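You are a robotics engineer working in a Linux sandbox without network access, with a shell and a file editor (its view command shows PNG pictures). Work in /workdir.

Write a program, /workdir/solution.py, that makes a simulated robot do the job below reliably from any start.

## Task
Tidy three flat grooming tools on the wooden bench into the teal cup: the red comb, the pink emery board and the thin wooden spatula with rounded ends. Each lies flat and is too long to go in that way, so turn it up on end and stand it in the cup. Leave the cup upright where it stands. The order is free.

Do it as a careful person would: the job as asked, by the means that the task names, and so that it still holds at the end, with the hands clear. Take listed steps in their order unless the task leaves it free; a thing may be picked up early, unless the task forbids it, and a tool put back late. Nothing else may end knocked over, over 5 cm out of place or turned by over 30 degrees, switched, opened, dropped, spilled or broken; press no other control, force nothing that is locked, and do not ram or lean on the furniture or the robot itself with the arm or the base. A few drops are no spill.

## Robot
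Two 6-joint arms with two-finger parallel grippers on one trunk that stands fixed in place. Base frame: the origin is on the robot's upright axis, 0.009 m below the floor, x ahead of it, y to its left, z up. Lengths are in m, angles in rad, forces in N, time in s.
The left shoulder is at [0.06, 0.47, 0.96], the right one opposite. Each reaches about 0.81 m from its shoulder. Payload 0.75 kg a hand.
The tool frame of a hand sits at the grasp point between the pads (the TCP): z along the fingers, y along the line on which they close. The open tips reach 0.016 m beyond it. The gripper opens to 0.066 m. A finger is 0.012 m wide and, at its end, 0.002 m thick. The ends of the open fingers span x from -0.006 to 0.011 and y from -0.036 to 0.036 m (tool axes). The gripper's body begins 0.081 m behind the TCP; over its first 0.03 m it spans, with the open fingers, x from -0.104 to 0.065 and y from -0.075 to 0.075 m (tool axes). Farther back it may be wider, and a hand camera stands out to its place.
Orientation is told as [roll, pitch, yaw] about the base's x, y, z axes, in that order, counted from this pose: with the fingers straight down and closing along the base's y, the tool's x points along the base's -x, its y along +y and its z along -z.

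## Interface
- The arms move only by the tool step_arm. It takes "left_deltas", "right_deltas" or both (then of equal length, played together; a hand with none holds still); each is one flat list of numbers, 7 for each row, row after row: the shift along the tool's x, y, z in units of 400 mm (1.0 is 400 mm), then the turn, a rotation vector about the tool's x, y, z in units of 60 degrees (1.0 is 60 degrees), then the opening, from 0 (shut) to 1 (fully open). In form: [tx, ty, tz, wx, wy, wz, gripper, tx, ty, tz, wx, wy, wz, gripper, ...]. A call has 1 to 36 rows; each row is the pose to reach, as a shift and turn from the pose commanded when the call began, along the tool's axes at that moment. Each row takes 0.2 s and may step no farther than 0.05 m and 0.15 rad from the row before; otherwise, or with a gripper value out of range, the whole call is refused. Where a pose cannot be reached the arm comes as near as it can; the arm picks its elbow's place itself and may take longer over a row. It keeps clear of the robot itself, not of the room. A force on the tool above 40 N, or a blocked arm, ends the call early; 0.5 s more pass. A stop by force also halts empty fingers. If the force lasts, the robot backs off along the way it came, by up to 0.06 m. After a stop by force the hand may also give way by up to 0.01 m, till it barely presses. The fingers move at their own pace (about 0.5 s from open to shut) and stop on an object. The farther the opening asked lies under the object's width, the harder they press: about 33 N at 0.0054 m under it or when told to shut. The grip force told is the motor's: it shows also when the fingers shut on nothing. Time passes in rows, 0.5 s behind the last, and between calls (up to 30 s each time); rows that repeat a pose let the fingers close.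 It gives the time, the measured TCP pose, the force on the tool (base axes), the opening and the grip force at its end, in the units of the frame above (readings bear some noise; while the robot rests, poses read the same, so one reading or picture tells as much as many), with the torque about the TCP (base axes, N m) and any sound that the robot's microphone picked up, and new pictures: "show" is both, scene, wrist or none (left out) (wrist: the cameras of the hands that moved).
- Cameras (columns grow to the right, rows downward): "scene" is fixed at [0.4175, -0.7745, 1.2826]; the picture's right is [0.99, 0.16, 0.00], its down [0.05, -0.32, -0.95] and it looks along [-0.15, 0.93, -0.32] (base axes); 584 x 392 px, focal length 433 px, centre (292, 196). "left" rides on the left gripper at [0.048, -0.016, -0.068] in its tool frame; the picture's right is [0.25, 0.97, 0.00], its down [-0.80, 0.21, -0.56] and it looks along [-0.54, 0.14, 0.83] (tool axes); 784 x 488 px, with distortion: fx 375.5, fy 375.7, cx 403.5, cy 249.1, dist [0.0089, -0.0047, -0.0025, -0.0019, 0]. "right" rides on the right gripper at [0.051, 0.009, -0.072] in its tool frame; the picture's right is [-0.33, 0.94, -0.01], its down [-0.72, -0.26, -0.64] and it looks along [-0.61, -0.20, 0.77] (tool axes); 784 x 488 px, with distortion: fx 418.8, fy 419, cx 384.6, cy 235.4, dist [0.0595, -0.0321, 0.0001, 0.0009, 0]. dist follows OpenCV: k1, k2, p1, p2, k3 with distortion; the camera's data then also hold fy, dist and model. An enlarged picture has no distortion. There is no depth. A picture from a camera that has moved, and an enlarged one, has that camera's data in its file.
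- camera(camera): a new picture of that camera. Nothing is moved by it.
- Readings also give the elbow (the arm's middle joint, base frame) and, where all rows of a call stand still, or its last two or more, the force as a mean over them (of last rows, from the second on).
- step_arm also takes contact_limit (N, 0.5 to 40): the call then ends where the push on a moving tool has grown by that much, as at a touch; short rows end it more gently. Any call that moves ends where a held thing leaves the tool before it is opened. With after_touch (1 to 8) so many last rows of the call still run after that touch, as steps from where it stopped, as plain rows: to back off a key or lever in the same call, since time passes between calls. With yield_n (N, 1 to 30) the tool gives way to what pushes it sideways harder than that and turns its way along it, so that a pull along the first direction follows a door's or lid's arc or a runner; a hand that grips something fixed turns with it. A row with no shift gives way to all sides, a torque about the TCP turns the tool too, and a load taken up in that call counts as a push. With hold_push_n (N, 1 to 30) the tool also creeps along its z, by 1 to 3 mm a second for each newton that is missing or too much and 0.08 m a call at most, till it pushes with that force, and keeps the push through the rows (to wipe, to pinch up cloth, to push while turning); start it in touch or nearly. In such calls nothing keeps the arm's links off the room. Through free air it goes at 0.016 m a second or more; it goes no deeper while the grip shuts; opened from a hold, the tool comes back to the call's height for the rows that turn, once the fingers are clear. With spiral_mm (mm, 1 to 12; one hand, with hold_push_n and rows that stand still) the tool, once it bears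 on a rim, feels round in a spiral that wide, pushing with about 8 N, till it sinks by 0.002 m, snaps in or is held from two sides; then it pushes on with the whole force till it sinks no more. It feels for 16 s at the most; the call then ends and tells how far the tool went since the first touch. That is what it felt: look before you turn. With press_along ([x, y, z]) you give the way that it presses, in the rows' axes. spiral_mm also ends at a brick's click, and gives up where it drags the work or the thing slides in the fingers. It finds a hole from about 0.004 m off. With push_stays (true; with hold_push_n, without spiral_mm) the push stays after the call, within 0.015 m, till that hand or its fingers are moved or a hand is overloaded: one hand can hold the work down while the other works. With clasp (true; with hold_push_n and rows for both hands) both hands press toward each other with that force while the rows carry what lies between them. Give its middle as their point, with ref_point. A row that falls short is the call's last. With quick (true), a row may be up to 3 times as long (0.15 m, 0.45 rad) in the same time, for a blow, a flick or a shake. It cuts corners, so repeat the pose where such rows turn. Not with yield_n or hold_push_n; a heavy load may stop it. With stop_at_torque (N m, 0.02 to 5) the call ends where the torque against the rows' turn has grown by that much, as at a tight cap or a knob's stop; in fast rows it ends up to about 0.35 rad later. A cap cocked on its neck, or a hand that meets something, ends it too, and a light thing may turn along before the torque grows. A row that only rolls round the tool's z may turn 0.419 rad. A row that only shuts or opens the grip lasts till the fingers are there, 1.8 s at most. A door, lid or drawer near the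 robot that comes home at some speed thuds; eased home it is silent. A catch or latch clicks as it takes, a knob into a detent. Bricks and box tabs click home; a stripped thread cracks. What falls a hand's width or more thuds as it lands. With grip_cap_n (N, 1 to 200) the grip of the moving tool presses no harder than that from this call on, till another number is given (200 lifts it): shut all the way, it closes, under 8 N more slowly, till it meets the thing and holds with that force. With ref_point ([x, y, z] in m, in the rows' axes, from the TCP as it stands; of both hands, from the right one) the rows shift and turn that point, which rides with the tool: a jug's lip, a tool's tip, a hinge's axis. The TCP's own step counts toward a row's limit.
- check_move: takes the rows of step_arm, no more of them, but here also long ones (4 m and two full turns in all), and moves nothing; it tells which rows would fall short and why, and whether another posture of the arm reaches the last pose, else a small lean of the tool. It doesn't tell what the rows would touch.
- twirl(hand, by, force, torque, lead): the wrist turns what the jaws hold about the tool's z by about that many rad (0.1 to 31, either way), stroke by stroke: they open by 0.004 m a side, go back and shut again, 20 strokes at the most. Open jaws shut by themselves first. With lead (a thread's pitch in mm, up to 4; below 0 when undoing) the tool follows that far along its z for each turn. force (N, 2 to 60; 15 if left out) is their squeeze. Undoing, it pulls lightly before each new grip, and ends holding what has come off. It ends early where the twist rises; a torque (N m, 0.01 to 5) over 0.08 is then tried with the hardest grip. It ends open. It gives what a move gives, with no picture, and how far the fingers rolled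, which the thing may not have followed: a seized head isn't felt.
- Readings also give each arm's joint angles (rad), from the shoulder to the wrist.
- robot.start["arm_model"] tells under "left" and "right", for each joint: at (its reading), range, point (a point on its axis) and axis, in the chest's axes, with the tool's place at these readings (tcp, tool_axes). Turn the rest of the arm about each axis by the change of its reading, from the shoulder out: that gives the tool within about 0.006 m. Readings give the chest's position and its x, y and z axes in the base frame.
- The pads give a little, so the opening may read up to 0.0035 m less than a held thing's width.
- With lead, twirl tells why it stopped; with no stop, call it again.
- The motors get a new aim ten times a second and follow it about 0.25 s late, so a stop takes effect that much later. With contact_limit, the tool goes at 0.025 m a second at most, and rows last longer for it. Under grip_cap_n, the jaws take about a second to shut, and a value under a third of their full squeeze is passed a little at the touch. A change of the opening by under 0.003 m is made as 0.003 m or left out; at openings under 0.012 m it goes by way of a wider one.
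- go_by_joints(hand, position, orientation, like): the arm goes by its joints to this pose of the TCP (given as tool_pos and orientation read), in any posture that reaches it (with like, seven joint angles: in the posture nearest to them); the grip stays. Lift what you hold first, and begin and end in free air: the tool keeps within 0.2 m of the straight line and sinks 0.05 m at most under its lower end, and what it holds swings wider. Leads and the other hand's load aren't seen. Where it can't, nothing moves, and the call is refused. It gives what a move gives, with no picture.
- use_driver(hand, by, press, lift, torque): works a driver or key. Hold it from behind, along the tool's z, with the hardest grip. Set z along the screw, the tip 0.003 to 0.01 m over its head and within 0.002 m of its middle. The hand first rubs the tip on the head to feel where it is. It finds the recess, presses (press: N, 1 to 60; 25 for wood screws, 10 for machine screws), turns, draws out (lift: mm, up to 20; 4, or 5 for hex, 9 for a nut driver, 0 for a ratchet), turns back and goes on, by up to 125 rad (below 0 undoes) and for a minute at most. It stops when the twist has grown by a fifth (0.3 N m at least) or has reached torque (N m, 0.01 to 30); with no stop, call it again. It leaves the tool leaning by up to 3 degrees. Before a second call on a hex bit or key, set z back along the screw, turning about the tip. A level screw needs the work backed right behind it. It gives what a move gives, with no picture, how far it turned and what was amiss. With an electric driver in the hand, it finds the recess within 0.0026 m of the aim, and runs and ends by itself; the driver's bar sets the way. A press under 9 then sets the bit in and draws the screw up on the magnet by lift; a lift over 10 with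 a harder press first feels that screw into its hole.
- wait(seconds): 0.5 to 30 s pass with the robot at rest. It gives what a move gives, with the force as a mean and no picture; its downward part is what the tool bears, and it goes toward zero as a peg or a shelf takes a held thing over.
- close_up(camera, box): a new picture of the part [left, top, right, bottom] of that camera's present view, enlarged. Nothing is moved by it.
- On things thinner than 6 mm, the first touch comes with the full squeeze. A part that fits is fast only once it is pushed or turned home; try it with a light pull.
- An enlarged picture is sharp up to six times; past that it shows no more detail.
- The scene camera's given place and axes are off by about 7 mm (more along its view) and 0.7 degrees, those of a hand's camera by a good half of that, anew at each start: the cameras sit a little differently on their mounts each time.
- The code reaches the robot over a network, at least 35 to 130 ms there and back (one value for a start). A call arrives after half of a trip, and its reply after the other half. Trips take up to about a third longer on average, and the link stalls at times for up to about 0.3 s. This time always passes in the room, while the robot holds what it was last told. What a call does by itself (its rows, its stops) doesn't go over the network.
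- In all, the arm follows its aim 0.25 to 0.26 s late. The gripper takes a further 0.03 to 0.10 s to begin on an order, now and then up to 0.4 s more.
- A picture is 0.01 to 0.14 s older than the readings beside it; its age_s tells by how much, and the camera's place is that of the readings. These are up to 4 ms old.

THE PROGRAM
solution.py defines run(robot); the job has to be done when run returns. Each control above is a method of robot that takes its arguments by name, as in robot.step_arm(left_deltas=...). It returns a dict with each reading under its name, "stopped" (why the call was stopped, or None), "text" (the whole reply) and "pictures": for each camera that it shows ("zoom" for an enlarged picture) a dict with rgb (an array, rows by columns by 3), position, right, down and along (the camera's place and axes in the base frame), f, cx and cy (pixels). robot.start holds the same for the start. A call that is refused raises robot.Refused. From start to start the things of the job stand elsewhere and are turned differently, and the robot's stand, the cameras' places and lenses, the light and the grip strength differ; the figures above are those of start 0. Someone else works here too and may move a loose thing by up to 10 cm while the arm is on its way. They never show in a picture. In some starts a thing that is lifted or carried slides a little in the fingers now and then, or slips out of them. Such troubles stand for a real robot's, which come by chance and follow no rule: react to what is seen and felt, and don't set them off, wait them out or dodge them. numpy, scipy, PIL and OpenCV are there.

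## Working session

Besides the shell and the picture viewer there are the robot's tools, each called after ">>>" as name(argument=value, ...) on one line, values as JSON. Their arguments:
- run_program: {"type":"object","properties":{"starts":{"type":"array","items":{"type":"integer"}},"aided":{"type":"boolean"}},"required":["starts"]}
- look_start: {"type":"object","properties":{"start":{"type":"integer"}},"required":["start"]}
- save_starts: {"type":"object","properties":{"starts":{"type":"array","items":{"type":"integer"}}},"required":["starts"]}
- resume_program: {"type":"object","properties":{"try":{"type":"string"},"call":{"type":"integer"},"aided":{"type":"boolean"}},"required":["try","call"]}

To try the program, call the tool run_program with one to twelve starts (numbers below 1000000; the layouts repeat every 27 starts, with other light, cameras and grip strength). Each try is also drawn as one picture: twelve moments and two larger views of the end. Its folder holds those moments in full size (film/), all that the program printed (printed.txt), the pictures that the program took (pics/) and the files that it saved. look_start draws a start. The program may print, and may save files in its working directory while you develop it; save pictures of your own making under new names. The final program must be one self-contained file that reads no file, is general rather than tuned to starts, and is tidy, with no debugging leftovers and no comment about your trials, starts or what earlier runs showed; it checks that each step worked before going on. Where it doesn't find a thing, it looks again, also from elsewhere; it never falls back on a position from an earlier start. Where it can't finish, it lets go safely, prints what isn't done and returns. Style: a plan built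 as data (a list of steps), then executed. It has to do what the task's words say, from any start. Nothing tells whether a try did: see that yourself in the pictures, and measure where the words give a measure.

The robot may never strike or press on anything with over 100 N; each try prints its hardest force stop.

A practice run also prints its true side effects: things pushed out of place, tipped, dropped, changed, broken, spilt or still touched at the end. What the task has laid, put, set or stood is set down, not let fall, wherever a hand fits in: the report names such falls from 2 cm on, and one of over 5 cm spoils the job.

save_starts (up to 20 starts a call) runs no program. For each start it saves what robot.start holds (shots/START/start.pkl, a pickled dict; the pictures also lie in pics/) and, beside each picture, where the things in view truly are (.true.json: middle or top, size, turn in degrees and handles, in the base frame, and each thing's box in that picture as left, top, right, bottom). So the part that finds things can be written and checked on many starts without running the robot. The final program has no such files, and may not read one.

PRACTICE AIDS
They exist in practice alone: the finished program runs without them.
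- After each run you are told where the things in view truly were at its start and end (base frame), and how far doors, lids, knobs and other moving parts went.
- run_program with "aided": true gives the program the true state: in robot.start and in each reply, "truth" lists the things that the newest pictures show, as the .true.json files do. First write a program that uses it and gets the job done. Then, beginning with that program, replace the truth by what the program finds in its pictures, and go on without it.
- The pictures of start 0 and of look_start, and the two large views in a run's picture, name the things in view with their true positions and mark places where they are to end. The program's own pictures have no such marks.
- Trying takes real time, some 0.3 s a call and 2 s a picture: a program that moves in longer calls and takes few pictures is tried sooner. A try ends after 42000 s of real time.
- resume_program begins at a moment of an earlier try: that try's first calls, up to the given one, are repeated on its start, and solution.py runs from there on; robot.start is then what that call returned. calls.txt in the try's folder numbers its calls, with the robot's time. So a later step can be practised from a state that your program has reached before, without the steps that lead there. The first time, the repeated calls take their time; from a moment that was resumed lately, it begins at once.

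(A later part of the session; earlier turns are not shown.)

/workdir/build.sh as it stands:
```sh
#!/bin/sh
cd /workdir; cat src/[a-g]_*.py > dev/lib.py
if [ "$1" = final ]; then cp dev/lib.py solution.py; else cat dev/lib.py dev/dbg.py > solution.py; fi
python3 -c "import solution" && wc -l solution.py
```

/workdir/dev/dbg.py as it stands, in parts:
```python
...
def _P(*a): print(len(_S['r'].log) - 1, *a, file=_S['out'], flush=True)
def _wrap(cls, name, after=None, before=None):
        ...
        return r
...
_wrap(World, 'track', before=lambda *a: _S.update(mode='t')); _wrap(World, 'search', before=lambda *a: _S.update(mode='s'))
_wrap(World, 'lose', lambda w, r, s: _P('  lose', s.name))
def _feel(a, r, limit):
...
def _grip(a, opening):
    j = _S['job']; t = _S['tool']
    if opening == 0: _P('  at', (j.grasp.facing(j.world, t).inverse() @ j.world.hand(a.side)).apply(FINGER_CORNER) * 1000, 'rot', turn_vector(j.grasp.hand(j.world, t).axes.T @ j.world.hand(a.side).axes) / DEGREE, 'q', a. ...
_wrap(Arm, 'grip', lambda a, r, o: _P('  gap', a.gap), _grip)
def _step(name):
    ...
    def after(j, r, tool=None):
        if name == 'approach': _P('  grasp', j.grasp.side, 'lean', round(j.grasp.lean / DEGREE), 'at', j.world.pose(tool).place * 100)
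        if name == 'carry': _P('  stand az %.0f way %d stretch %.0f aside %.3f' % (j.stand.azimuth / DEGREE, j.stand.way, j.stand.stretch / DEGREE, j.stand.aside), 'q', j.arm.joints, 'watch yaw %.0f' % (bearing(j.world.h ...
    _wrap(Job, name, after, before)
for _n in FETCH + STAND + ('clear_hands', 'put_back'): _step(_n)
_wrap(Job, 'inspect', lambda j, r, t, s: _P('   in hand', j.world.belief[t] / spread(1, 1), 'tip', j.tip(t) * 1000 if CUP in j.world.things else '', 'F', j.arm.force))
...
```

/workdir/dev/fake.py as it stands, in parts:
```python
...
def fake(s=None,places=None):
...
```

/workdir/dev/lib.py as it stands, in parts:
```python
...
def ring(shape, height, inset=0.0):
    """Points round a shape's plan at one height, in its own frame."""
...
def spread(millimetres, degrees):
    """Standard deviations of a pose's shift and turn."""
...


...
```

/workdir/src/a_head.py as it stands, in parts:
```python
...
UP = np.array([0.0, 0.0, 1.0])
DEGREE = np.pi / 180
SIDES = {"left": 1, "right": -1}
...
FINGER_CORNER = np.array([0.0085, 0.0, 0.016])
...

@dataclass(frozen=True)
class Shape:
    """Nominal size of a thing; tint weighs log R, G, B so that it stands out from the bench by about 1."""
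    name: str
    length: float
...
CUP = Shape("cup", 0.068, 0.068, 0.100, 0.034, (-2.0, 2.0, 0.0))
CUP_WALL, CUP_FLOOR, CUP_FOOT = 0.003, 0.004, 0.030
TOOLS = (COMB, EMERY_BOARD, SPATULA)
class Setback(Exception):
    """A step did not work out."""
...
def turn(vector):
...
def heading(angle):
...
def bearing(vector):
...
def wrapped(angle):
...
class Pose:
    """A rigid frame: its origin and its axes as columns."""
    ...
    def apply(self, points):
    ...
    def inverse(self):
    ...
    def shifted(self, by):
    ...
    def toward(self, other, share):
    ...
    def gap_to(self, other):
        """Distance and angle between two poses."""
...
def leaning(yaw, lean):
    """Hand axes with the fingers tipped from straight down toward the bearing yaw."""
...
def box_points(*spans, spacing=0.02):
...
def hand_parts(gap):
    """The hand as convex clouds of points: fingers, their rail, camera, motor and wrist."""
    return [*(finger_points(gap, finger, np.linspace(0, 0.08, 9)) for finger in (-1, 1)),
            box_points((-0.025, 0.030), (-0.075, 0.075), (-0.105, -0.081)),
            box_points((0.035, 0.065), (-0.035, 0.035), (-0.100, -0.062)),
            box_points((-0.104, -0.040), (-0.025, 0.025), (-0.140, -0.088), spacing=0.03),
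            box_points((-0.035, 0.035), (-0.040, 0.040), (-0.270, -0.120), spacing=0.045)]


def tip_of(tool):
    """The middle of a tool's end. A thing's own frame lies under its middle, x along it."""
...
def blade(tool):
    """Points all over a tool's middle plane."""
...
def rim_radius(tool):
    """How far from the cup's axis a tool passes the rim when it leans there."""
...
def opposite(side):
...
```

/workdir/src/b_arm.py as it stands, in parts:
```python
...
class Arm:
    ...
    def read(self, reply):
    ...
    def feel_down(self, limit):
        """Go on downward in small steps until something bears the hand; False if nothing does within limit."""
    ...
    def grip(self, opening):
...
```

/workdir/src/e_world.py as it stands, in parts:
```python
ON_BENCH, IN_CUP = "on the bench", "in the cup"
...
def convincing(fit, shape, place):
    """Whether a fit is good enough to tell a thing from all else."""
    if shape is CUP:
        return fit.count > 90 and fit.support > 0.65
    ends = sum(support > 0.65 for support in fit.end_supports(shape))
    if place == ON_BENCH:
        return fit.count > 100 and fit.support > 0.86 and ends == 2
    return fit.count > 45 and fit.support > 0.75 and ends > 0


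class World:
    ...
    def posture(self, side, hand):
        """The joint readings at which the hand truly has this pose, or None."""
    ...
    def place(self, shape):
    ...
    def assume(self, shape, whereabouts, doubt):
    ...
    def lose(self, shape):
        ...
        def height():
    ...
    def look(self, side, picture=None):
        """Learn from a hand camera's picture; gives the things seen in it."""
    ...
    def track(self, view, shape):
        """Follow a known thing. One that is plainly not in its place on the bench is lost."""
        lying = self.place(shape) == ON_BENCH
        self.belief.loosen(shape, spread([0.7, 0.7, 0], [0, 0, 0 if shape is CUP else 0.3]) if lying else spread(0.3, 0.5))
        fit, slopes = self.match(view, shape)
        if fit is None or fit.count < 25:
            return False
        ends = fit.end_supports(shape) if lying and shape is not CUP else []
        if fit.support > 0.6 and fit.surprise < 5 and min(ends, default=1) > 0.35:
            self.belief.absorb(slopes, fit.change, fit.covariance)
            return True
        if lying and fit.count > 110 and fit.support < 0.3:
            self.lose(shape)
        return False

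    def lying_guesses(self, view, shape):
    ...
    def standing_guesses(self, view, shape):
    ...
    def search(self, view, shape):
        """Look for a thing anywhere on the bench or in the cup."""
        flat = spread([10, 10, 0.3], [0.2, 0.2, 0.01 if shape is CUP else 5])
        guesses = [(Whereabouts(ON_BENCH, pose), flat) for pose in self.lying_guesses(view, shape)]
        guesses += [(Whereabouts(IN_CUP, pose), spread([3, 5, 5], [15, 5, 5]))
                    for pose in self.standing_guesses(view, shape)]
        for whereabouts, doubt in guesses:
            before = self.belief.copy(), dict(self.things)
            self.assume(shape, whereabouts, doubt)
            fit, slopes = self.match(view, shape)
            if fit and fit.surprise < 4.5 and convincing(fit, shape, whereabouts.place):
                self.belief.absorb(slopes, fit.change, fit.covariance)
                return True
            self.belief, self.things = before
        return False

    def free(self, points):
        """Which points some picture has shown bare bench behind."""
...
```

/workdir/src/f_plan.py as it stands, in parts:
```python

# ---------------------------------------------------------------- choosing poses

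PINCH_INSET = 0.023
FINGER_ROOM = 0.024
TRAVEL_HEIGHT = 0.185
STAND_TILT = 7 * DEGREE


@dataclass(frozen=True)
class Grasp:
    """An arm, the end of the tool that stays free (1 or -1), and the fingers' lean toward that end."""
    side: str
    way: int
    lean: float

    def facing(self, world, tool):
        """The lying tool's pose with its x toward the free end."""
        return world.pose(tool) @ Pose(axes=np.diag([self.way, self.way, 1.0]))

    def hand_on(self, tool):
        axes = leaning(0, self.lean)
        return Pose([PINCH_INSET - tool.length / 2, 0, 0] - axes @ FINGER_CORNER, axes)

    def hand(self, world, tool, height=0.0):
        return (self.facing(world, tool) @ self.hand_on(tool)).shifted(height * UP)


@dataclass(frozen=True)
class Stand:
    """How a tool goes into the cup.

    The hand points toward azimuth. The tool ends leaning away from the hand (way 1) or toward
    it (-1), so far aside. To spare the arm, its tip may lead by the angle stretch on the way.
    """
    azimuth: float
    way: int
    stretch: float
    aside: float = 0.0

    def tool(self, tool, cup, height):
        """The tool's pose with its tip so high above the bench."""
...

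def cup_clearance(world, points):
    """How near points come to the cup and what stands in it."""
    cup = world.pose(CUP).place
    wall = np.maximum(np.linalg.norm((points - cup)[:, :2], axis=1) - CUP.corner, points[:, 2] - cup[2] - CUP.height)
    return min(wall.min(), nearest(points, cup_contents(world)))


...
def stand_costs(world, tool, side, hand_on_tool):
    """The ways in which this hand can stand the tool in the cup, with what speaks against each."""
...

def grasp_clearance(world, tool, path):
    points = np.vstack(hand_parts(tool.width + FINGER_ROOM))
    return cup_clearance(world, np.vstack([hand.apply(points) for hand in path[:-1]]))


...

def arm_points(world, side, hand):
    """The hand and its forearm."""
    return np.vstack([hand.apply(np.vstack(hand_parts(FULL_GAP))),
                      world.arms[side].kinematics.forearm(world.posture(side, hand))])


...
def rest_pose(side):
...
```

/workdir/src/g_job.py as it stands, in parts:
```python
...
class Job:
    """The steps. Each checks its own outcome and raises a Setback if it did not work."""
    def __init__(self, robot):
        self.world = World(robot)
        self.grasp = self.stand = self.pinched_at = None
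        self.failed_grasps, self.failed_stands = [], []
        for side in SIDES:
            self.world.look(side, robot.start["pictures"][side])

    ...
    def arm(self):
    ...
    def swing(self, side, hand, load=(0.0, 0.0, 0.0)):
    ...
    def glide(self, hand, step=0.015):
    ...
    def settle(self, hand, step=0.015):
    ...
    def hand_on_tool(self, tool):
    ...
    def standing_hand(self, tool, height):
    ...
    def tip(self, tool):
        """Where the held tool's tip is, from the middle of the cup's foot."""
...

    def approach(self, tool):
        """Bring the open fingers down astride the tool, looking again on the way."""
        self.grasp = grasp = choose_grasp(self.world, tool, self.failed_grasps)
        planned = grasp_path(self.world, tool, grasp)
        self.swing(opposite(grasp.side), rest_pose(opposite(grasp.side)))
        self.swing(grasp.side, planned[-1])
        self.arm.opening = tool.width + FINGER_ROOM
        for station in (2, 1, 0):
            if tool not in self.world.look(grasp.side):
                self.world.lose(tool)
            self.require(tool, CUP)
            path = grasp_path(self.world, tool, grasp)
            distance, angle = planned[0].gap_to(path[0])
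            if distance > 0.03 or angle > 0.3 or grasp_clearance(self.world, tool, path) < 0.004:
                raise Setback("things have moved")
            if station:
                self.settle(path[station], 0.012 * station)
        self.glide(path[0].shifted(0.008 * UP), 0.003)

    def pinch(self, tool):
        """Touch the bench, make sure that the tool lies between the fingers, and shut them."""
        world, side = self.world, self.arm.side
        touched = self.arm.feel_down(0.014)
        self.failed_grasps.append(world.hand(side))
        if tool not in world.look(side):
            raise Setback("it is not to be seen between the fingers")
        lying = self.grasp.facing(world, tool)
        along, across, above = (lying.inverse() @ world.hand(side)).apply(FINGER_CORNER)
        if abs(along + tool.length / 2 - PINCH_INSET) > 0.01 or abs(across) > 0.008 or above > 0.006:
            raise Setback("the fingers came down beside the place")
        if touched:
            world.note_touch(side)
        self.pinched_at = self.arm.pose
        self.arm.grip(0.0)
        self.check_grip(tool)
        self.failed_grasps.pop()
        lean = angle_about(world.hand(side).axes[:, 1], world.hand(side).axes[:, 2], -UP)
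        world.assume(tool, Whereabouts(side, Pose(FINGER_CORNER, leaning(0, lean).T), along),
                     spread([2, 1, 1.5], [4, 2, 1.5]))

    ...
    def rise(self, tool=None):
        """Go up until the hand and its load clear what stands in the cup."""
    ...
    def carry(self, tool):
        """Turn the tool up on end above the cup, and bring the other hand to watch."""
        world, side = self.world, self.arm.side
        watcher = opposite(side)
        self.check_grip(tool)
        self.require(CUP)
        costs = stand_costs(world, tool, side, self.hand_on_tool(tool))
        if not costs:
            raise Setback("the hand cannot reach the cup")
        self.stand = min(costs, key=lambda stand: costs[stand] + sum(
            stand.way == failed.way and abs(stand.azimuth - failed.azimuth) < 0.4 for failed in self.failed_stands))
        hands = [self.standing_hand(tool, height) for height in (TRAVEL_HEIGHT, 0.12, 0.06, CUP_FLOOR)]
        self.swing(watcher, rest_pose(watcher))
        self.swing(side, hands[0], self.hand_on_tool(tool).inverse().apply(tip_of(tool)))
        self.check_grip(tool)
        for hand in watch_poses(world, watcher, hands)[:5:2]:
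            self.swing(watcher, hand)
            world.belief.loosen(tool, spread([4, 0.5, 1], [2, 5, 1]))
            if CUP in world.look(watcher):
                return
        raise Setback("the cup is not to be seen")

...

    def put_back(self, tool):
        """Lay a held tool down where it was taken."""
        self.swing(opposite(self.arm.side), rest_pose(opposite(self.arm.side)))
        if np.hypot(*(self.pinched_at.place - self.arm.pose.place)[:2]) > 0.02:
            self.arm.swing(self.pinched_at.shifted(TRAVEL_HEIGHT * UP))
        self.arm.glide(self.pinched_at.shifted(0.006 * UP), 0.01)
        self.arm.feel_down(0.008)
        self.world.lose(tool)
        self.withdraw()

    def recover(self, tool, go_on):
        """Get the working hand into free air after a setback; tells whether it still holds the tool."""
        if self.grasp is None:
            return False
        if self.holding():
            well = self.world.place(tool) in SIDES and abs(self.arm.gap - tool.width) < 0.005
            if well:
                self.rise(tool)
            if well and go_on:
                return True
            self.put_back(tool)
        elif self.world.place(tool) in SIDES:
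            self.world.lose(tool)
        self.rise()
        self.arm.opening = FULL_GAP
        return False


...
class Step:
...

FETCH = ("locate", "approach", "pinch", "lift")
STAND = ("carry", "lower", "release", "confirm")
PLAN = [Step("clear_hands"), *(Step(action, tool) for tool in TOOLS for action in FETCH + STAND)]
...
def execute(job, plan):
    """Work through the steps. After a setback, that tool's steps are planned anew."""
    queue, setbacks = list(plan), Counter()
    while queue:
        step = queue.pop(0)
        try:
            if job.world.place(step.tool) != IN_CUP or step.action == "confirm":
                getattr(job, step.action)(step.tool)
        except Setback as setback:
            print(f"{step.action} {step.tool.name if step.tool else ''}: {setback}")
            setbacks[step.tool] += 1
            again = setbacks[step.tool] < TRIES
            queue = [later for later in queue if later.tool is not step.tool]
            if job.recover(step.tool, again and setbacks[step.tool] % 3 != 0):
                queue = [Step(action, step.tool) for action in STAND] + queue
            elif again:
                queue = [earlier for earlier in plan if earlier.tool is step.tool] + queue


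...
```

View /workdir/pics/a.png

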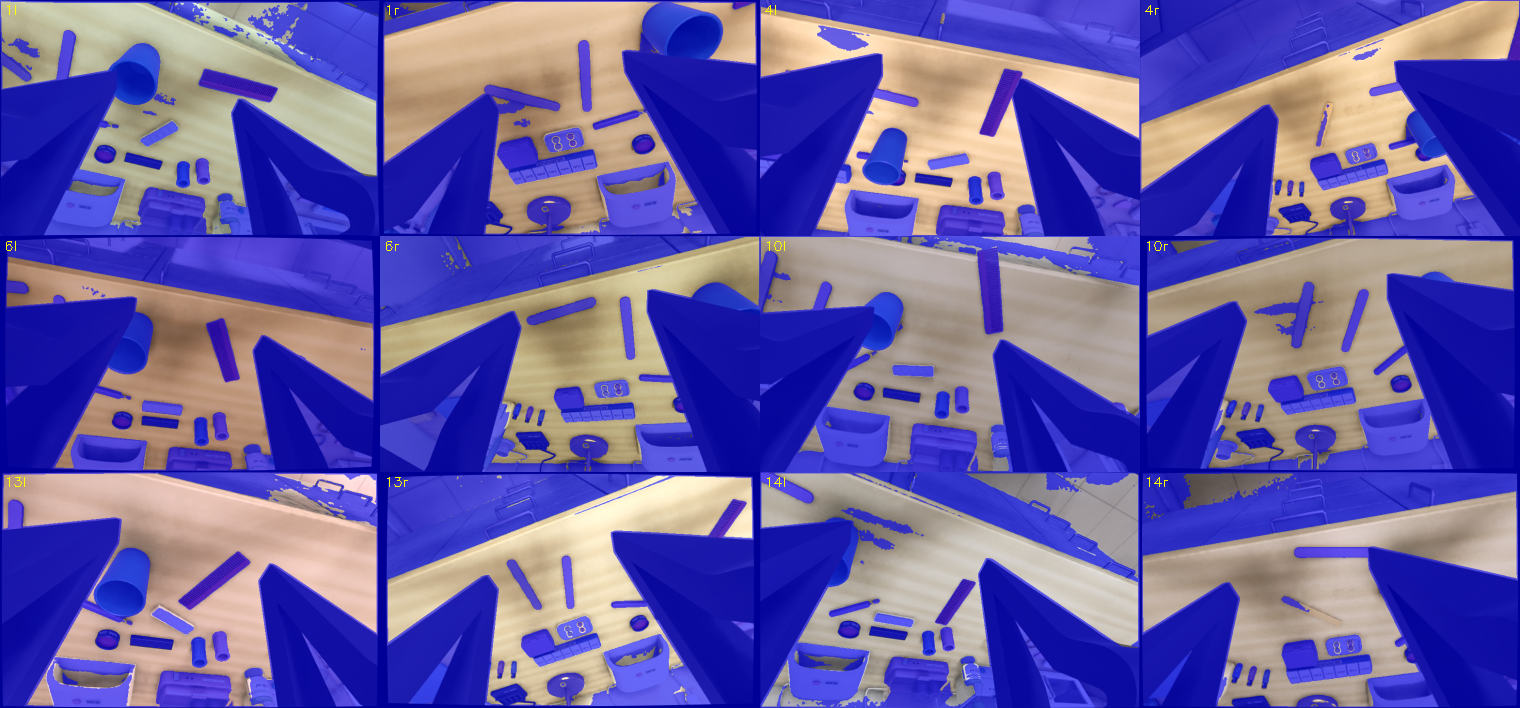

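```bash
cd /workdir && python3 - <<'E'
p='src/f_plan.py'; s=open(p).read()
tail=s[s.index('def arm_points('):]
s='''

# ---------------------------------------------------------------- choosing poses

END_INSET = 0.023
FINGER_ROOM = 0.024
TRAVEL_HEIGHT = 0.185
STAND_TILT = 7 * DEGREE
STAND_HEIGHTS = (TRAVEL_HEIGHT, 0.12, 0.06, CUP_FLOOR)


@dataclass(frozen=True)
class Grasp:
    """A pinch by the edges, inset from one end; the fingers lean toward the other end (way 1 or -1), the tip."""
    side: str
    way: int = 1
    lean: float = 27 * DEGREE
    inset: float = END_INSET

    def facing(self, lying):
        """A lying tool's pose with its x toward the tip."""
        return lying @ Pose(axes=np.diag([self.way, self.way, 1.0]))

    def hand_on(self, tool):
        axes = leaning(0, self.lean)
        return Pose([self.inset - tool.length / 2, 0, 0] - axes @ FINGER_CORNER, axes)


@dataclass(frozen=True)
class Stand:
    """How a tool goes into the cup.

    The hand points toward azimuth. The tool ends leaning away from the hand (way 1) or toward
    it (-1), so far aside. To spare the arm, its tip may lead by the angle stretch on the way.
    """
    azimuth: float
    way: int
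    stretch: float
    aside: float = 0.0

    @property
    def sector(self):
        return self.azimuth + (self.way < 0) * np.pi

    def tool(self, tool, cup, height):
        """The tool's pose with its tip so high above the bench."""
        tilt = self.way * STAND_TILT - self.stretch * max(height - 0.03, 0) / (TRAVEL_HEIGHT - 0.03)
        out = rim_radius(tool) - 0.003 - (CUP.height - CUP_FLOOR) * np.tan(STAND_TILT)
        hanging = Pose([self.way * out, self.aside, height], turn([0, np.pi / 2 + tilt, 0]) @ turn([np.pi, 0, 0]))
        return Pose(cup, turn(self.azimuth * UP)) @ hanging @ Pose(-tip_of(tool))


def shortfall(distance, wanted):
    return max(1 - distance / wanted, 0) ** 2


def nearest(points, others):
    return cKDTree(others).query(points)[0].min() if len(others) else np.inf


def cheapest(costs):
    """The option of least cost and that cost; None if there is no finite one."""
    best = min(costs, key=costs.get, default=None)
    return (best, costs[best]) if best is not None and np.isfinite(costs[best]) else (None, np.inf)


def blades(world, place, but=None):
    return np.vstack([np.zeros((0, 3))] + [world.pose(tool).apply(blade(tool))
                                           for tool in TOOLS if world.place(tool) == place and tool is not but])


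def wall_clearance(world, points):
    offsets = points - world.pose(CUP).place
    return np.maximum(np.hypot(offsets[:, 0], offsets[:, 1]) - CUP.corner, offsets[:, 2] - CUP.height).min()


def path_strain(world, side, hands):
    """The worst strain along a short path of hand poses; infinite if the wrist has to flip."""
    strain, postures = world.arms[side].kinematics.strain, []
    for hand in hands:
        postures.append(world.posture(side, hand))
        if np.isinf(strain(postures[-1])):
            return np.inf
    return np.inf if abs(np.diff(postures, axis=0)).max(initial=0) > 1.2 else max(map(strain, postures))


def reachable_stands(world, tool, side, hand_on_tool):
    """The ways in which this hand can stand the tool in the cup, with their strain."""
    cup, costs = world.pose(CUP).place, {}
    radial = bearing(cup - world.arms[side].kinematics.shoulder)
    for offset, way in itertools.product(range(-90, 91, 10), (1, -1)):
        options = {}
        for stretch in (0, 15, 30):
            stand = Stand(radial + offset * DEGREE, way, stretch * DEGREE)
            hands = [stand.tool(tool, cup, height) @ hand_on_tool for height in STAND_HEIGHTS]
            if cheapest(options)[1] > stretch / 100:
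                options[stand] = path_strain(world, side, hands) + stretch / 100
        stand, cost = cheapest(options)
        points = hands[-1].apply(np.vstack(hand_parts(tool.width + FINGER_ROOM / 2)))
        clearance = min(wall_clearance(world, points), points[:, 2].min() - cup[2] - 0.02)
        if stand and clearance > 0.004:
            costs[stand] = cost + 3 * shortfall(clearance, 0.018)
    return costs


def crowding(sectors, later):
    """The least that tools still to come, each with its stands, suffer from those that lean toward these bearings."""
    if not later:
        return 0.0
    return min(cost + crowding([*sectors, stand.sector], later[1:])
               + sum(8 * shortfall(abs(wrapped(sector - stand.sector)), 2.2)
                     + 8 * shortfall(abs(wrapped(sector - stand.azimuth - np.pi)), 1.6) for sector in sectors)
               for stand, cost in later[0].items())


def choose_stand(world, tool, side, hand_on_tool, failures):
    """The stand that keeps best clear of the tools in the cup and leaves most room for the others."""
    cup, contents, costs, later = world.pose(CUP).place, blades(world, IN_CUP), {}, []
    for other in TOOLS:
        if world.place(other) == ON_BENCH:
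            grasp = Grasp("left" if world.pose(other).place[1] > 0 else "right")
            later.append(reachable_stands(world, other, grasp.side, grasp.hand_on(other)))
    fingers = hand_on_tool.apply(np.vstack(hand_parts(tool.width + FINGER_ROOM / 2)[:3]))
    for stand, cost in reachable_stands(world, tool, side, hand_on_tool).items():
        cost += 0.7 * crowding([stand.sector], list(filter(None, later)))
        cost += sum(abs(wrapped(stand.sector - failed.sector)) < 0.4 for failed in failures)
        for aside in (0.0, -0.006, 0.006) if len(contents) else (0.0,):
            option = replace(stand, aside=aside)
            poses = [option.tool(tool, cup, height) for height in (CUP_FLOOR, 0.03, 0.06, 0.10, 0.14)]
            tool_room = nearest(np.vstack([pose.apply(blade(tool)) for pose in poses]), contents)
            finger_room = nearest(np.vstack([pose.apply(fingers) for pose in poses[:2]]), contents)
            costs[option] = cost + 40 * abs(aside) + 3 * shortfall(tool_room, 0.012) + 6 * shortfall(finger_room, 0.02)
    return cheapest(costs)[0]


def raised(world, side, hand, load=FINGER_CORNER):
    """The hand with it and a point of its load at travel height, tipped outward as far as the arm needs."""
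    axis, costs = np.cross(heading(bearing(hand.place - world.arms[side].kinematics.shoulder)), UP), {}
    for angle in np.arange(0, 70, 10) * DEGREE:
        if cheapest(costs)[1] > angle:
            tipped = Pose(hand.place, turn(angle * axis) @ hand.axes)
            lowest = tipped.apply([FINGER_CORNER, load])[:, 2].min() - world.bench().place[2]
            option = tipped.shifted(max(TRAVEL_HEIGHT - lowest, 0) * UP)
            costs[option] = path_strain(world, side, [option]) + angle
    return min(costs, key=costs.get)


def grasp_path(world, tool, grasp, lying):
    """Hand poses from the pinch up to travel height."""
    pinch = grasp.facing(lying) @ grasp.hand_on(tool)
    low = pinch.shifted(0.025 * UP)
    high = raised(world, grasp.side, low, grasp.hand_on(tool).inverse().apply(tip_of(tool)))
    return [pinch, *(low.toward(high, share) for share in (0.0, 0.25, 0.55, 1.0))]


def cup_clearance(world, tool, path):
    """How near the open hand comes to the cup and what stands in it."""
    points = np.vstack(hand_parts(tool.width + FINGER_ROOM))
    points = np.vstack([hand.apply(points) for hand in path[:-1]])
    return min(wall_clearance(world, points), nearest(points, blades(world, IN_CUP)))


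def grasp_cost(world, tool, grasp, lying):
    """What speaks against a grasp: strain, an odd lean, the cup nearby, anything but bare bench under the hand."""
    if np.isinf(path_strain(world, grasp.side, [grasp.facing(lying) @ grasp.hand_on(tool)])):
        return np.inf
    path = grasp_path(world, tool, grasp, lying)
    strain, clearance = path_strain(world, grasp.side, path), cup_clearance(world, tool, path)
    if np.isinf(strain) or clearance < 0.008:
        return np.inf
    bench, clutter = world.bench().place[2], 0.0
    for part in hand_parts(tool.width + FINGER_ROOM)[:4]:
        points = path[0].apply(part)
        points[:, 2] = np.clip(points[:, 2] - 0.012, bench, bench + 0.06)
        clutter += 1 - world.free(points).mean()
    return strain + ((grasp.lean - Grasp.lean) / 0.35) ** 2 + 3 * shortfall(clearance, 0.04) + 3 * clutter


def end_grasps(world, tool, leans):
    """The grasps by an end from which the tool can be stood in the cup."""
    return [Grasp(side, way, lean * DEGREE) for side, lean in itertools.product(SIDES, leans)
            if reachable_stands(world, tool, side, Grasp(side, lean=lean * DEGREE).hand_on(tool)) for way in (1, -1)]


def choose_grasp(world, tool, grasps, failures):
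    """The best of these grasps and its cost; those like a failed one cost more."""
    lying = world.pose(tool)
    return cheapest({grasp: grasp_cost(world, tool, grasp, lying) + 0.5 * sum(
        hand.gap_to(grasp.facing(lying) @ grasp.hand_on(tool))[1] < 0.3 for hand in failures) for grasp in grasps})


def choose_spot(world, tool, grasp):
    """A pose on the bare bench to which a grasp can bring a tool, and from which it can be taken by an end."""
    lying, takes, costs = world.pose(tool), end_grasps(world, tool, [27]), {}
    others = np.vstack([blades(world, ON_BENCH, tool), world.pose(CUP).apply(ring(CUP, 0.0))])
    front = min(world.pose(shape).place[0] for shape in (CUP, *TOOLS) if world.place(shape) == ON_BENCH)
    patch = blade(replace(tool, length=tool.length + 0.04, width=tool.width + 0.05, height=0.0))[::3]
    for (x, y), spin in itertools.product(box_points((-0.2, 0.2), (-0.3, 0.3), spacing=0.051), range(-90, 91, 30)):
        spot = Pose(lying.place + [x, y, 0], turn(spin * DEGREE * UP) @ lying.axes)
        effort, points = 4 * np.hypot(x, y) + abs(spin) / 300, spot.apply(patch)
        vacated = (abs(lying.inverse().apply(points)) < [tool.length / 2 + 0.01, tool.width / 2 + 0.01, 1]).all(axis=1)
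        if effort < cheapest(costs)[1] and points[:, 0].min() > front - 0.04 and \\
                (world.free(points) | vacated).mean() > 0.98 and nearest(points, others) > 0.015:
            costs[spot] = effort + grasp_cost(world, tool, grasp, spot)
            if np.isfinite(costs[spot]):
                costs[spot] += min((grasp_cost(world, tool, take, spot) for take in takes), default=np.inf)
    return cheapest(costs)[0]


'''+tail
open(p,'w').write(s)

p='src/a_head.py'; s=open(p).read()
s=s.replace("box_points((0.035, 0.065), (-0.035, 0.035), (-0.100, -0.062))","box_points((0.035, 0.070), (-0.036, 0.036), (-0.100, -0.060))")
open(p,'w').write(s)

p='src/g_job.py'; s=open(p).read()
s=s.replace("self.grasp = self.stand = self.pinched_at = None","self.grasp = self.stand = self.spot = None")
a=s.index('    def approach('); b=s.index('        self.swing(opposite(grasp.side), rest_pose')
s=s[:a]+'''    def choose(self, tool):
        """Choose a grasp by an end. A tool that is hemmed in gets extra steps, to lay it elsewhere first."""
        world = self.world
        grasp, cost = choose_grasp(world, tool, end_grasps(world, tool, (12, 19, 27, 35)), self.failed_grasps)
        if cost > 2:
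            anywhere = itertools.product(SIDES, (1, -1), (5 * DEGREE, 18 * DEGREE, 33 * DEGREE),
                                         (END_INSET, 0.05, 0.075, 0.1, 0.125))
            shift, shift_cost = choose_grasp(world, tool, [Grasp(*values) for values in anywhere], self.failed_grasps)
            if shift_cost < cost - 1:
                self.grasp, self.spot = shift, choose_spot(world, tool, shift)
                if self.spot:
                    return SHIFT
        if grasp is None:
            world.lose(tool)
            raise Setback("neither hand can take it from where it lies")
        self.grasp, self.spot = grasp, world.pose(tool)

    def approach(self, tool):
        """Bring the open fingers down astride the tool, looking again on the way."""
        grasp = self.grasp
        planned = grasp_path(self.world, tool, grasp, self.world.pose(tool))
'''+s[b:]
s=s.replace("path = grasp_path(self.world, tool, grasp)","path = grasp_path(self.world, tool, grasp, self.world.pose(tool))").replace("grasp_clearance","cup_clearance")
s=s.replace("lying = self.grasp.facing(world, tool)","lying = self.grasp.facing(world.pose(tool))").replace("PINCH_INSET","self.grasp.inset")
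s=s.replace("        self.pinched_at = self.arm.pose\n","")
a=s.index('        costs = stand_costs('); b=s.index('        self.swing(watcher, rest_pose')
s=s[:a]+'''        self.stand = choose_stand(world, tool, side, self.hand_on_tool(tool), self.failed_stands)
        if self.stand is None:
            raise Setback("the hand cannot stand it in the cup")
        hands = [self.standing_hand(tool, height) for height in STAND_HEIGHTS]
'''+s[b:]
a=s.index('    def put_back('); b=s.index('    def recover(')
s=s[:a]+'''    def lay_down(self, tool):
        """Lay the held tool flat on the chosen spot."""
        side = self.arm.side
        path = grasp_path(self.world, tool, self.grasp, self.spot)
        if self.world.hand(side).gap_to(path[0])[0] > 0.04:
            self.swing(opposite(side), rest_pose(opposite(side)))
            self.swing(side, path[-1], self.grasp.hand_on(tool).inverse().apply(tip_of(tool)))
        self.settle(path[1])
        self.glide(path[0].shifted(0.008 * UP), 0.003)
        self.arm.feel_down(0.016)
        self.arm.grip(tool.width + FINGER_ROOM)
        self.world.assume(tool, Whereabouts(ON_BENCH, self.world.bench().inverse() @ self.spot), LYING_DOUBT)
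        self.glide(path[1])
        self.world.look(side)
        self.rise()

'''+s[b:]
s=s.replace('''            well = self.world.place(tool) in SIDES and abs(self.arm.gap - tool.width) < 0.005
            if well:
                self.rise(tool)
            if well and go_on:
                return True
            self.put_back(tool)
''','''            if self.world.place(tool) not in SIDES:
                self.arm.grip(self.arm.gap + FINGER_ROOM)
            else:
                self.rise(tool)
                if go_on and abs(self.arm.gap - tool.width) < 0.005:
                    return True
                self.lay_down(tool)
''')
s=s.replace('''FETCH = ("locate", "approach", "pinch", "lift")
''','''FETCH = ("locate", "choose", "approach", "pinch", "lift")
SHIFT = ("approach", "pinch", "lift", "lay_down", "locate", "choose")
''')
s=s.replace('''                getattr(job, step.action)(step.tool)
''','''                queue[:0] = [Step(action, step.tool) for action in getattr(job, step.action)(step.tool) or ()]
''')
open(p,'w').write(s)

p='src/e_world.py'; s=open(p).read()
s=s.replace('''        flat = spread([10, 10, 0.3], [0.2, 0.2, 0.01 if shape is CUP else 5])
        guesses = [(Whereabouts(ON_BENCH, pose), flat) for pose in self.lying_guesses(view, shape)]
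        guesses += [(Whereabouts(IN_CUP, pose), spread([3, 5, 5], [15, 5, 5]))
                    for pose in self.standing_guesses(view, shape)]
''','''        guesses = [(Whereabouts(ON_BENCH, pose), LYING_DOUBT) for pose in self.lying_guesses(view, shape)]
        guesses += [(Whereabouts(IN_CUP, pose), STANDING_DOUBT) for pose in self.standing_guesses(view, shape)]
''')
s=s.replace('''

@dataclass
class Whereabouts''','''LYING_DOUBT = spread([10, 10, 0.3], [0.2, 0.2, 5])
STANDING_DOUBT = spread([3, 5, 5], [15, 5, 5])


@dataclass
class Whereabouts''')
s=s.replace("[0, 0, 0 if shape is CUP else 0.3]","[0, 0, 0.3]")
open(p,'w').write(s)
p='dev/dbg.py'; s=open(p).read()
s=s.replace("j.grasp.facing(j.world, t)","j.grasp.facing(j.world.pose(t))").replace("j.grasp.hand(j.world, t)","(j.grasp.facing(j.world.pose(t)) @ j.grasp.hand_on(t))").replace("'put_back'","'lay_down'")
s=s.replace("if name == 'approach': _P('  grasp', j.grasp.side, 'lean', round(j.grasp.lean / DEGREE),","if name == 'choose': _P('  grasp', r, j.spot.place * 100 if r else '', j.grasp.side, 'lean', round(j.grasp.lean / DEGREE), 'inset', j.grasp.inset, 'cost %.2f' % grasp_cost(j.world, tool, j.grasp, j.world.pose(tool)),")
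s=s.replace("_wrap(World, 'lose',","_print = print\ndef print(*a, **k):\n    _print(*a, **k)\n    if not k: _P('### PRINT', *a)\n_wrap(World, 'lose',")
open(p,'w').write(s)
E
./build.sh; cd dev; cat > t4.py <<'E'
from fake import *
np.set_printoptions(precision=2)
def seq(w):
    out=[]; j=Job.__new__(Job); j.world=w; j.failed_grasps=[]; j.shifts=Counter()
    for tool in TOOLS:
        try:
            if j.choose(tool):
                out.append('SHIFT %s i%.3f l%d %s'%(j.grasp.side[0],j.grasp.inset,j.grasp.lean/DEGREE,(j.spot.place-w.pose(tool).place)[:2]))
                w.assume(tool,Whereabouts(ON_BENCH,w.bench().inverse()@j.spot),spread(1,1)); j.choose(tool)
        except Setback: out.append('%s NONE'%tool.name[:2]); continue
        g=j.grasp
        gc=grasp_cost(w,tool,g,w.pose(tool)); st=choose_stand(w,tool,g.side,g.hand_on(tool),[]); cup=w.pose(CUP).place
        hands=[st.tool(tool,cup,h)@g.hand_on(tool) for h in STAND_HEIGHTS]
        C=blades(w,IN_CUP)
        tr=nearest(st.tool(tool,cup,CUP_FLOOR).apply(blade(tool)),C); fr=nearest(hands[-1].apply(np.vstack(hand_parts(tool.width+.012))),C)
        out.append('%s %s l%d g%.1f az%d/%d s%d a%d t%.0f f%.0f st%.1f'%(tool.name[:2],g.side[0],round(g.lean/DEGREE),gc,st.azimuth/DEGREE,st.way,round(st.stretch/DEGREE),st.aside*1000,min(tr*1000,99),min(fr*1000,99),path_strain(w,g.side,hands)))
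        w.assume(tool,Whereabouts(IN_CUP,w.bench().inverse()@st.tool(tool,cup,CUP_FLOOR)),spread(1,1))
    return ' | '.join(out)
if __name__=='__main__':
    for s in range(16):
        w,_=fake(s); t=time.time(); print(s,seq(w),'%.0fs'%(time.time()-t))
E
python3 t4.py
```

```text
1489 solution.py
0 co l l27 g0.1 az-4/1 s0 a0 t99 f99 st0.1 | em r l27 g0.0 az6/-1 s0 a0 t19 f46 st0.0 | sp r l27 g0.0 az96/-1 s0 a6 t4 f11 st0.0 6s
1 co l l27 g0.0 az5/1 s0 a0 t99 f99 st0.0 | em r l12 g0.7 az10/-1 s0 a0 t21 f48 st0.0 | sp r l19 g0.2 az100/-1 s0 a6 t5 f14 st0.0 7s
2 co l l19 g0.2 az5/1 s0 a0 t99 f99 st0.0 | em r l27 g0.0 az11/-1 s0 a0 t20 f48 st0.0 | sp r l27 g0.0 az101/-1 s0 a6 t5 f14 st0.0 7s
3 co l l27 g0.0 az-89/-1 s0 a0 t99 f99 st0.0 | em r l12 g0.9 az110/-1 s0 a0 t18 f43 st0.0 | sp r l27 g0.0 az10/-1 s0 a-6 t6 f21 st0.0 8s
4 co l l27 g0.0 az-62/1 s15 a0 t99 f99 st0.1 | em r l27 g0.0 az-7/-1 s30 a0 t9 f29 st0.1 | sp r l27 g0.0 az62/1 s15 a6 t9 f3 st0.0 3s
5 co l l27 g0.0 az0/1 s0 a0 t99 f99 st0.0 | em r l27 g0.0 az13/-1 s15 a0 t19 f46 st0.0 | sp r l27 g0.0 az93/-1 s0 a6 t2 f13 st0.0 7s
6 co l l27 g0.0 az0/1 s0 a0 t99 f99 st0.0 | em r l27 g0.0 az16/-1 s0 a0 t18 f45 st0.0 | sp r l27 g0.0 az96/-1 s0 a6 t2 f13 st0.0 6s
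7 co l l27 g0.0 az-68/1 s15 a0 t99 f99 st0.0 | em r l27 g0.0 az-4/-1 s0 a6 t12 f28 st0.1 | sp r l27 g0.0 az95/1 s15 a-6 t8 f4 st0.2 4s
8 co l l27 g0.0 az-89/-1 s0 a0 t99 f99 st0.0 | em l l27 g0.0 az10/-1 s30 a-6 t8 f21 st0.0 | sp r l19 g0.2 az108/-1 s15 a-6 t11 f24 st0.0 5s
9 co l l27 g0.0 az-73/1 s15 a0 t99 f99 st0.0 | em r l27 g0.0 az-5/-1 s30 a6 t11 f26 st0.0 | sp r l27 g0.0 az64/1 s15 a-6 t9 f3 st0.0 3s
10 co l l27 g0.0 az4/1 s0 a0 t99 f99 st0.0 | em r l27 g1.9 az7/-1 s15 a0 t21 f48 st0.1 | sp r l27 g0.0 az97/-1 s15 a6 t5 f15 st0.0 4s
11 co l l27 g0.0 az-78/1 s15 a0 t99 f99 st0.0 | em r l27 g0.0 az-12/-1 s0 a6 t11 f27 st0.0 | sp r l19 g0.2 az87/1 s0 a-6 t8 f4 st0.0 5s
12 co l l27 g0.0 az-88/-1 s0 a0 t99 f99 st0.0 | SHIFT l i0.125 l33 [0. 0.] | em l l27 g0.0 az11/-1 s0 a-6 t8 f21 st0.0 | sp r l19 g0.2 az132/-1 s15 a0 t11 f31 st0.1 9s
13 co l l19 g0.2 az-5/1 s0 a0 t99 f99 st0.0 | em r l27 g0.0 az3/-1 s15 a0 t20 f47 st0.0 | sp r l27 g0.0 az93/-1 s0 a6 t4 f12 st0.0 4s
14 co l l27 g0.0 az-91/-1 s0 a0 t99 f99 st0.0 | em r l27 g0.0 az100/-1 s0 a0 t19 f46 st0.0 | sp r l27 g0.1 az0/-1 s0 a-6 t6 f17 st0.0 5s
15 co l l27 g0.0 az-85/1 s15 a0 t99 f99 st0.0 | em r l27 g0.0 az-10/-1 s0 a6 t9 f23 st0.0 | sp r l27 g0.0 az79/1 s0 a-6 t10 f4 st0.0 5s
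```

```bash
cd /workdir && python3 - <<'E'
p='src/f_plan.py'; s=open(p).read()
a=s.index('def crowding('); b=s.index('def raised(')
s=s[:a]+'''class Insertions:
    """All the stands open to one tool, with the space that it and the fingers take in each."""

    def __init__(self, world, tool, side, hand_on_tool):
        costs = {replace(stand, aside=aside): cost + 30 * abs(aside) for aside in (0.0, -0.006, 0.006)
                 for stand, cost in reachable_stands(world, tool, side, hand_on_tool).items()}
        self.stands, self.costs = list(costs), np.array(list(costs.values()))
        cup, points = world.pose(CUP).place, blade(tool)
        fingers = hand_on_tool.apply(np.vstack(hand_parts(tool.width + FINGER_ROOM / 2)[:2]))
        poses = [[stand.tool(tool, cup, height) for height in np.linspace(CUP_FLOOR, 0.16, 12)] for stand in costs]
        self.resting = [way[0].apply(points) for way in poses]
        self.fingers = [way[0].apply(fingers) for way in poses]
        self.swept = [np.vstack([way[0].apply(points[::3]), *(pose.apply(points[points[:, 0].argsort()[-4:]])
                                                              for pose in way)]) for way in poses]

    def jostle(self, standing):
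        """For each stand, how badly it gets in the way of points of tools that stand in the cup."""
        tree = cKDTree(standing)
        return sum(weight * shortfall(tree.query(points, distance_upper_bound=wanted)[0].min(axis=1), wanted)
                   for points, weight, wanted in ((self.swept, 3, 0.012), (self.fingers, 6, 0.022)))


def choose_stand(world, tool, side, hand_on_tool, failures):
    """The stand that keeps best clear of the tools in the cup and leaves most room for those to come."""
    turns = [Insertions(world, tool, side, hand_on_tool)]
    if not turns[0].stands:
        raise Setback("the hand cannot stand it in the cup")
    turns[0].costs += [sum(abs(wrapped(stand.sector - failed.sector)) < 0.4 for failed in failures)
                       for stand in turns[0].stands]
    for other in TOOLS:
        if world.place(other) == ON_BENCH:
            grasp = Grasp(nearer_side(world.pose(other)))
            later = Insertions(world, other, grasp.side, grasp.hand_on(other))
            turns += [later] if later.stands else []
    picks, total = np.ix_(*(range(len(options.stands)) for options in turns)), 0
    for index, options in enumerate(turns):
        total = total + (options.costs + options.jostle(blades(world, IN_CUP)))[picks[index]]
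        for earlier, pick in zip(turns[:index], picks):
            total = total + np.array([options.jostle(points) for points in earlier.resting])[pick, picks[index]]
    return turns[0].stands[np.unravel_index(total.argmin(), total.shape)[0]]


'''+s[b:]
s=s.replace("return max(1 - distance / wanted, 0) ** 2","return np.maximum(1 - distance / wanted, 0) ** 2")
s=s.replace('''def blades(''','''def nearer_side(pose):
    return "left" if pose.place[1] > 0 else "right"


def blades(''')
s=s.replace('''    return strain + ((grasp.lean - Grasp.lean) / 0.35) ** 2 + 3 * shortfall(clearance, 0.04) + 3 * clutter
''','''    oddness = ((grasp.lean - Grasp.lean) / 0.35) ** 2 + 0.1 * (grasp.side != nearer_side(lying))
    return strain + oddness + 3 * shortfall(clearance, 0.04) + 3 * clutter
''')
s=s.replace('''        costs = {replace(stand, aside=aside): cost + 30 * abs(aside) for aside in (0.0, -0.006, 0.006)
                 for stand, cost in reachable_stands(world, tool, side, hand_on_tool).items()}
''','''        costs = {replace(stand, aside=aside): cost + 30 * abs(aside)
                 for stand, cost in reachable_stands(world, tool, side, hand_on_tool).items()
                 for aside in (0.0, -0.006, 0.006)}
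''')
s=s.replace('''        self.swept = [np.vstack([way[0].apply(points[::3]), *(pose.apply(points[points[:, 0].argsort()[-4:]])
                                                              for pose in way)]) for way in poses]
''','''        end = points[points[:, 0] == points[:, 0].max()]
        self.swept = [np.vstack([way[0].apply(points[::3]), *(pose.apply(end) for pose in way)]) for way in poses]
''')
open(p,'w').write(s)
E
./build.sh; cd dev; python3 t4.py
```

```text
1507 solution.py
0 co l l27 g0.1 az-84/-1 s0 a6 t99 f99 st0.0 | em r l27 g0.0 az116/-1 s0 a-6 t15 f41 st0.2 | sp r l27 g0.0 az116/-1 s0 a-6 t0 f6 st0.2 6s
1 co l l27 g0.0 az-84/-1 s0 a6 t99 f99 st0.0 | em r l12 g0.7 az100/1 s0 a0 t3 f4 st0.0 | sp r l19 g0.2 az120/-1 s0 a-6 t15 f40 st0.2 7s
2 co l l19 g0.2 az-124/-1 s0 a-6 t99 f99 st0.0 | em r l27 g0.0 az11/-1 s0 a0 t12 f31 st0.0 | sp r l27 g0.0 az11/-1 s0 a0 t1 f6 st0.0 6s
3 co l l27 g0.0 az-129/-1 s0 a-6 t99 f99 st0.0 | em r l12 g0.9 az30/1 s0 a0 t2 f2 st0.0 | sp r l27 g0.0 az0/-1 s0 a0 t10 f30 st0.0 7s
4 co l l27 g0.0 az-52/1 s15 a-6 t99 f99 st0.1 | em r l27 g0.0 az72/1 s30 a-6 t9 f3 st0.3 | sp r l27 g0.0 az2/-1 s15 a6 t14 f31 st0.0 3s
5 co l l27 g0.0 az20/1 s0 a6 t99 f99 st0.0 | em l l27 g0.1 az10/-1 s0 a-6 t21 f47 st0.0 | sp r l27 g0.0 az103/1 s30 a6 t4 f2 st0.0 7s
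6 co l l27 g0.0 az-119/-1 s15 a-6 t99 f99 st0.0 | em r l27 g0.0 az16/-1 s0 a0 t12 f31 st0.0 | sp r l27 g0.0 az16/-1 s0 a0 t0 f6 st0.0 6s
7 co l l27 g0.0 az-68/1 s15 a0 t99 f99 st0.0 | em r l27 g0.0 az95/1 s15 a-6 t17 f4 st0.2 | sp r l27 g0.0 az5/-1 s0 a6 t10 f24 st0.0 5s
8 co l l27 g0.0 az-79/-1 s0 a0 t99 f99 st0.0 | em l l27 g0.1 az-99/-1 s15 a0 t2 f5 st0.0 | sp r l19 g0.2 az108/-1 s15 a-6 t20 f47 st0.0 5s
9 co l l27 g0.0 az-53/1 s15 a-6 t99 f99 st0.4 | em r l27 g0.0 az84/1 s30 a-6 t12 f4 st0.4 | sp r l27 g0.0 az4/-1 s15 a6 t12 f29 st0.0 4s
10 co l l27 g0.0 az14/1 s0 a0 t99 f99 st0.0 | em r l27 g1.9 az7/-1 s15 a6 t20 f48 st0.2 | sp r l27 g0.0 az7/-1 s15 a6 t0 f6 st0.2 6s
11 co l l27 g0.0 az-78/-1 s0 a0 t99 f99 st0.2 | em r l27 g0.0 az127/-1 s15 a-6 t14 f40 st0.1 | sp r l19 g0.2 az37/-1 s15 a-6 t10 f24 st0.0 6s
12 co l l27 g0.0 az-88/-1 s0 a6 t99 f99 st0.0 | SHIFT l i0.125 l33 [0. 0.] | em l l27 g0.0 az-128/-1 s0 a-6 t2 f8 st0.0 | sp r l19 g0.2 az122/-1 s0 a-6 t13 f33 st0.0 9s
13 co l l19 g0.2 az24/1 s30 a0 t99 f99 st0.0 | em r l27 g0.0 az3/-1 s15 a6 t15 f42 st0.1 | sp r l27 g0.0 az3/-1 s15 a6 t1 f6 st0.1 6s
14 co l l27 g0.0 az-111/-1 s15 a-6 t99 f99 st0.0 | em r l27 g0.0 az20/-1 s0 a0 t11 f29 st0.0 | sp r l27 g0.1 az20/-1 s0 a0 t1 f6 st0.0 6s
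15 co l l27 g0.0 az-75/-1 s0 a6 t99 f99 st0.1 | em r l27 g0.0 az109/-1 s0 a-6 t20 f48 st0.0 | sp r l27 g0.0 az109/-1 s0 a-6 t0 f6 st0.0 7s
```

```bash
cd /workdir && sed -i 's/        if world.place(other) == ON_BENCH:/        if other is not tool and world.place(other) == ON_BENCH:/' src/f_plan.py && python3 - <<'E'
p='/workdir/src/g_job.py'; s=open(p).read()
s=s.replace('''        if self.stand is None:
            raise Setback("the hand cannot stand it in the cup")
''','')
open(p,'w').write(s)
E
./build.sh; cd dev; python3 t4.py
```

```text
1505 solution.py
0 co l l27 g0.1 az-104/-1 s0 a0 t99 f99 st0.0 | em r l27 g0.0 az106/-1 s0 a-6 t12 f38 st0.0 | sp r l27 g0.0 az6/-1 s0 a-6 t11 f26 st0.0 4s
1 co l l27 g0.0 az-104/-1 s0 a0 t99 f99 st0.0 | em r l12 g0.7 az10/-1 s0 a-6 t11 f27 st0.0 | sp r l19 g0.2 az110/-1 s0 a-6 t12 f25 st0.0 4s
2 co l l19 g0.2 az-104/-1 s0 a0 t99 f99 st0.0 | em r l27 g0.0 az11/-1 s0 a-6 t12 f28 st0.0 | sp r l27 g0.0 az111/-1 s0 a-6 t11 f25 st0.0 4s
3 co l l27 g0.0 az-109/-1 s0 a0 t99 f99 st0.0 | em r l12 g0.9 az120/-1 s0 a0 t10 f31 st0.0 | sp r l27 g0.0 az0/-1 s0 a-6 t11 f26 st0.0 4s
4 co l l27 g0.0 az-92/-1 s30 a0 t99 f99 st0.3 | em r l27 g0.0 az92/-1 s30 a-6 t20 f48 st0.3 | sp r l27 g0.0 az12/-1 s0 a-6 t8 f19 st0.0 3s
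5 co l l27 g0.0 az20/1 s0 a0 t99 f99 st0.0 | em l l27 g0.1 az-29/-1 s0 a0 t10 f31 st0.0 | sp r l27 g0.0 az93/-1 s0 a6 t10 f25 st0.0 4s
6 co l l27 g0.0 az-109/-1 s0 a0 t99 f99 st0.0 | em r l27 g0.0 az106/-1 s15 a-6 t11 f36 st0.0 | sp r l27 g0.0 az16/-1 s0 a0 t9 f26 st0.0 3s
7 co l l27 g0.0 az-98/-1 s15 a0 t99 f99 st0.0 | em r l27 g0.0 az95/-1 s0 a-6 t17 f45 st0.1 | sp r l27 g0.0 az5/-1 s0 a-6 t10 f23 st0.0 3s
8 co l l27 g0.0 az-99/-1 s15 a0 t99 f99 st0.0 | em l l27 g0.1 az0/-1 s15 a-6 t8 f21 st0.0 | sp r l19 g0.2 az98/-1 s0 a-6 t11 f24 st0.0 3s
9 co l l27 g0.0 az-93/-1 s15 a0 t99 f99 st0.0 | em r l27 g0.0 az94/-1 s30 a-6 t19 f47 st0.0 | sp r l27 g0.0 az4/-1 s15 a-6 t8 f21 st0.0 3s
10 co l l27 g0.0 az-115/-1 s0 a0 t99 f99 st0.0 | em r l27 g1.9 az97/-1 s15 a-6 t11 f37 st0.0 | sp r l27 g0.0 az27/-1 s0 a6 t10 f20 st0.0 3s
11 co l l27 g0.0 az-88/-1 s0 a0 t99 f99 st0.0 | em r l27 g0.0 az117/-1 s0 a-6 t14 f40 st0.0 | sp r l19 g0.2 az27/-1 s0 a-6 t10 f24 st0.0 3s
12 co l l27 g0.0 az-18/-1 s0 a0 t99 f99 st0.0 | SHIFT l i0.125 l33 [0. 0.] | em l l27 g0.0 az-128/-1 s0 a6 t11 f25 st0.0 | sp r l19 g0.2 az112/-1 s0 a0 t11 f31 st0.0 5s
13 co l l19 g0.2 az-105/-1 s0 a0 t99 f99 st0.0 | em r l27 g0.0 az103/-1 s15 a-6 t13 f39 st0.1 | sp r l27 g0.0 az23/-1 s0 a0 t8 f21 st0.0 3s
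14 co l l27 g0.0 az-101/-1 s0 a0 t99 f99 st0.0 | em r l27 g0.0 az100/-1 s0 a-6 t15 f42 st0.0 | sp r l27 g0.1 az10/-1 s0 a-6 t10 f24 st0.0 3s
15 co l l27 g0.0 az-95/-1 s0 a0 t99 f99 st0.0 | em r l27 g0.0 az109/-1 s0 a-6 t14 f41 st0.0 | sp r l27 g0.0 az19/-1 s0 a-6 t10 f24 st0.0 4s
```

```bash
cd /workdir && sed -i 's/return fit.count > 90 and fit.support > 0.65/return fit.count * fit.support > 65 and fit.support > 0.65/' src/e_world.py && ./build.sh
```

```text
1505 solution.py
```

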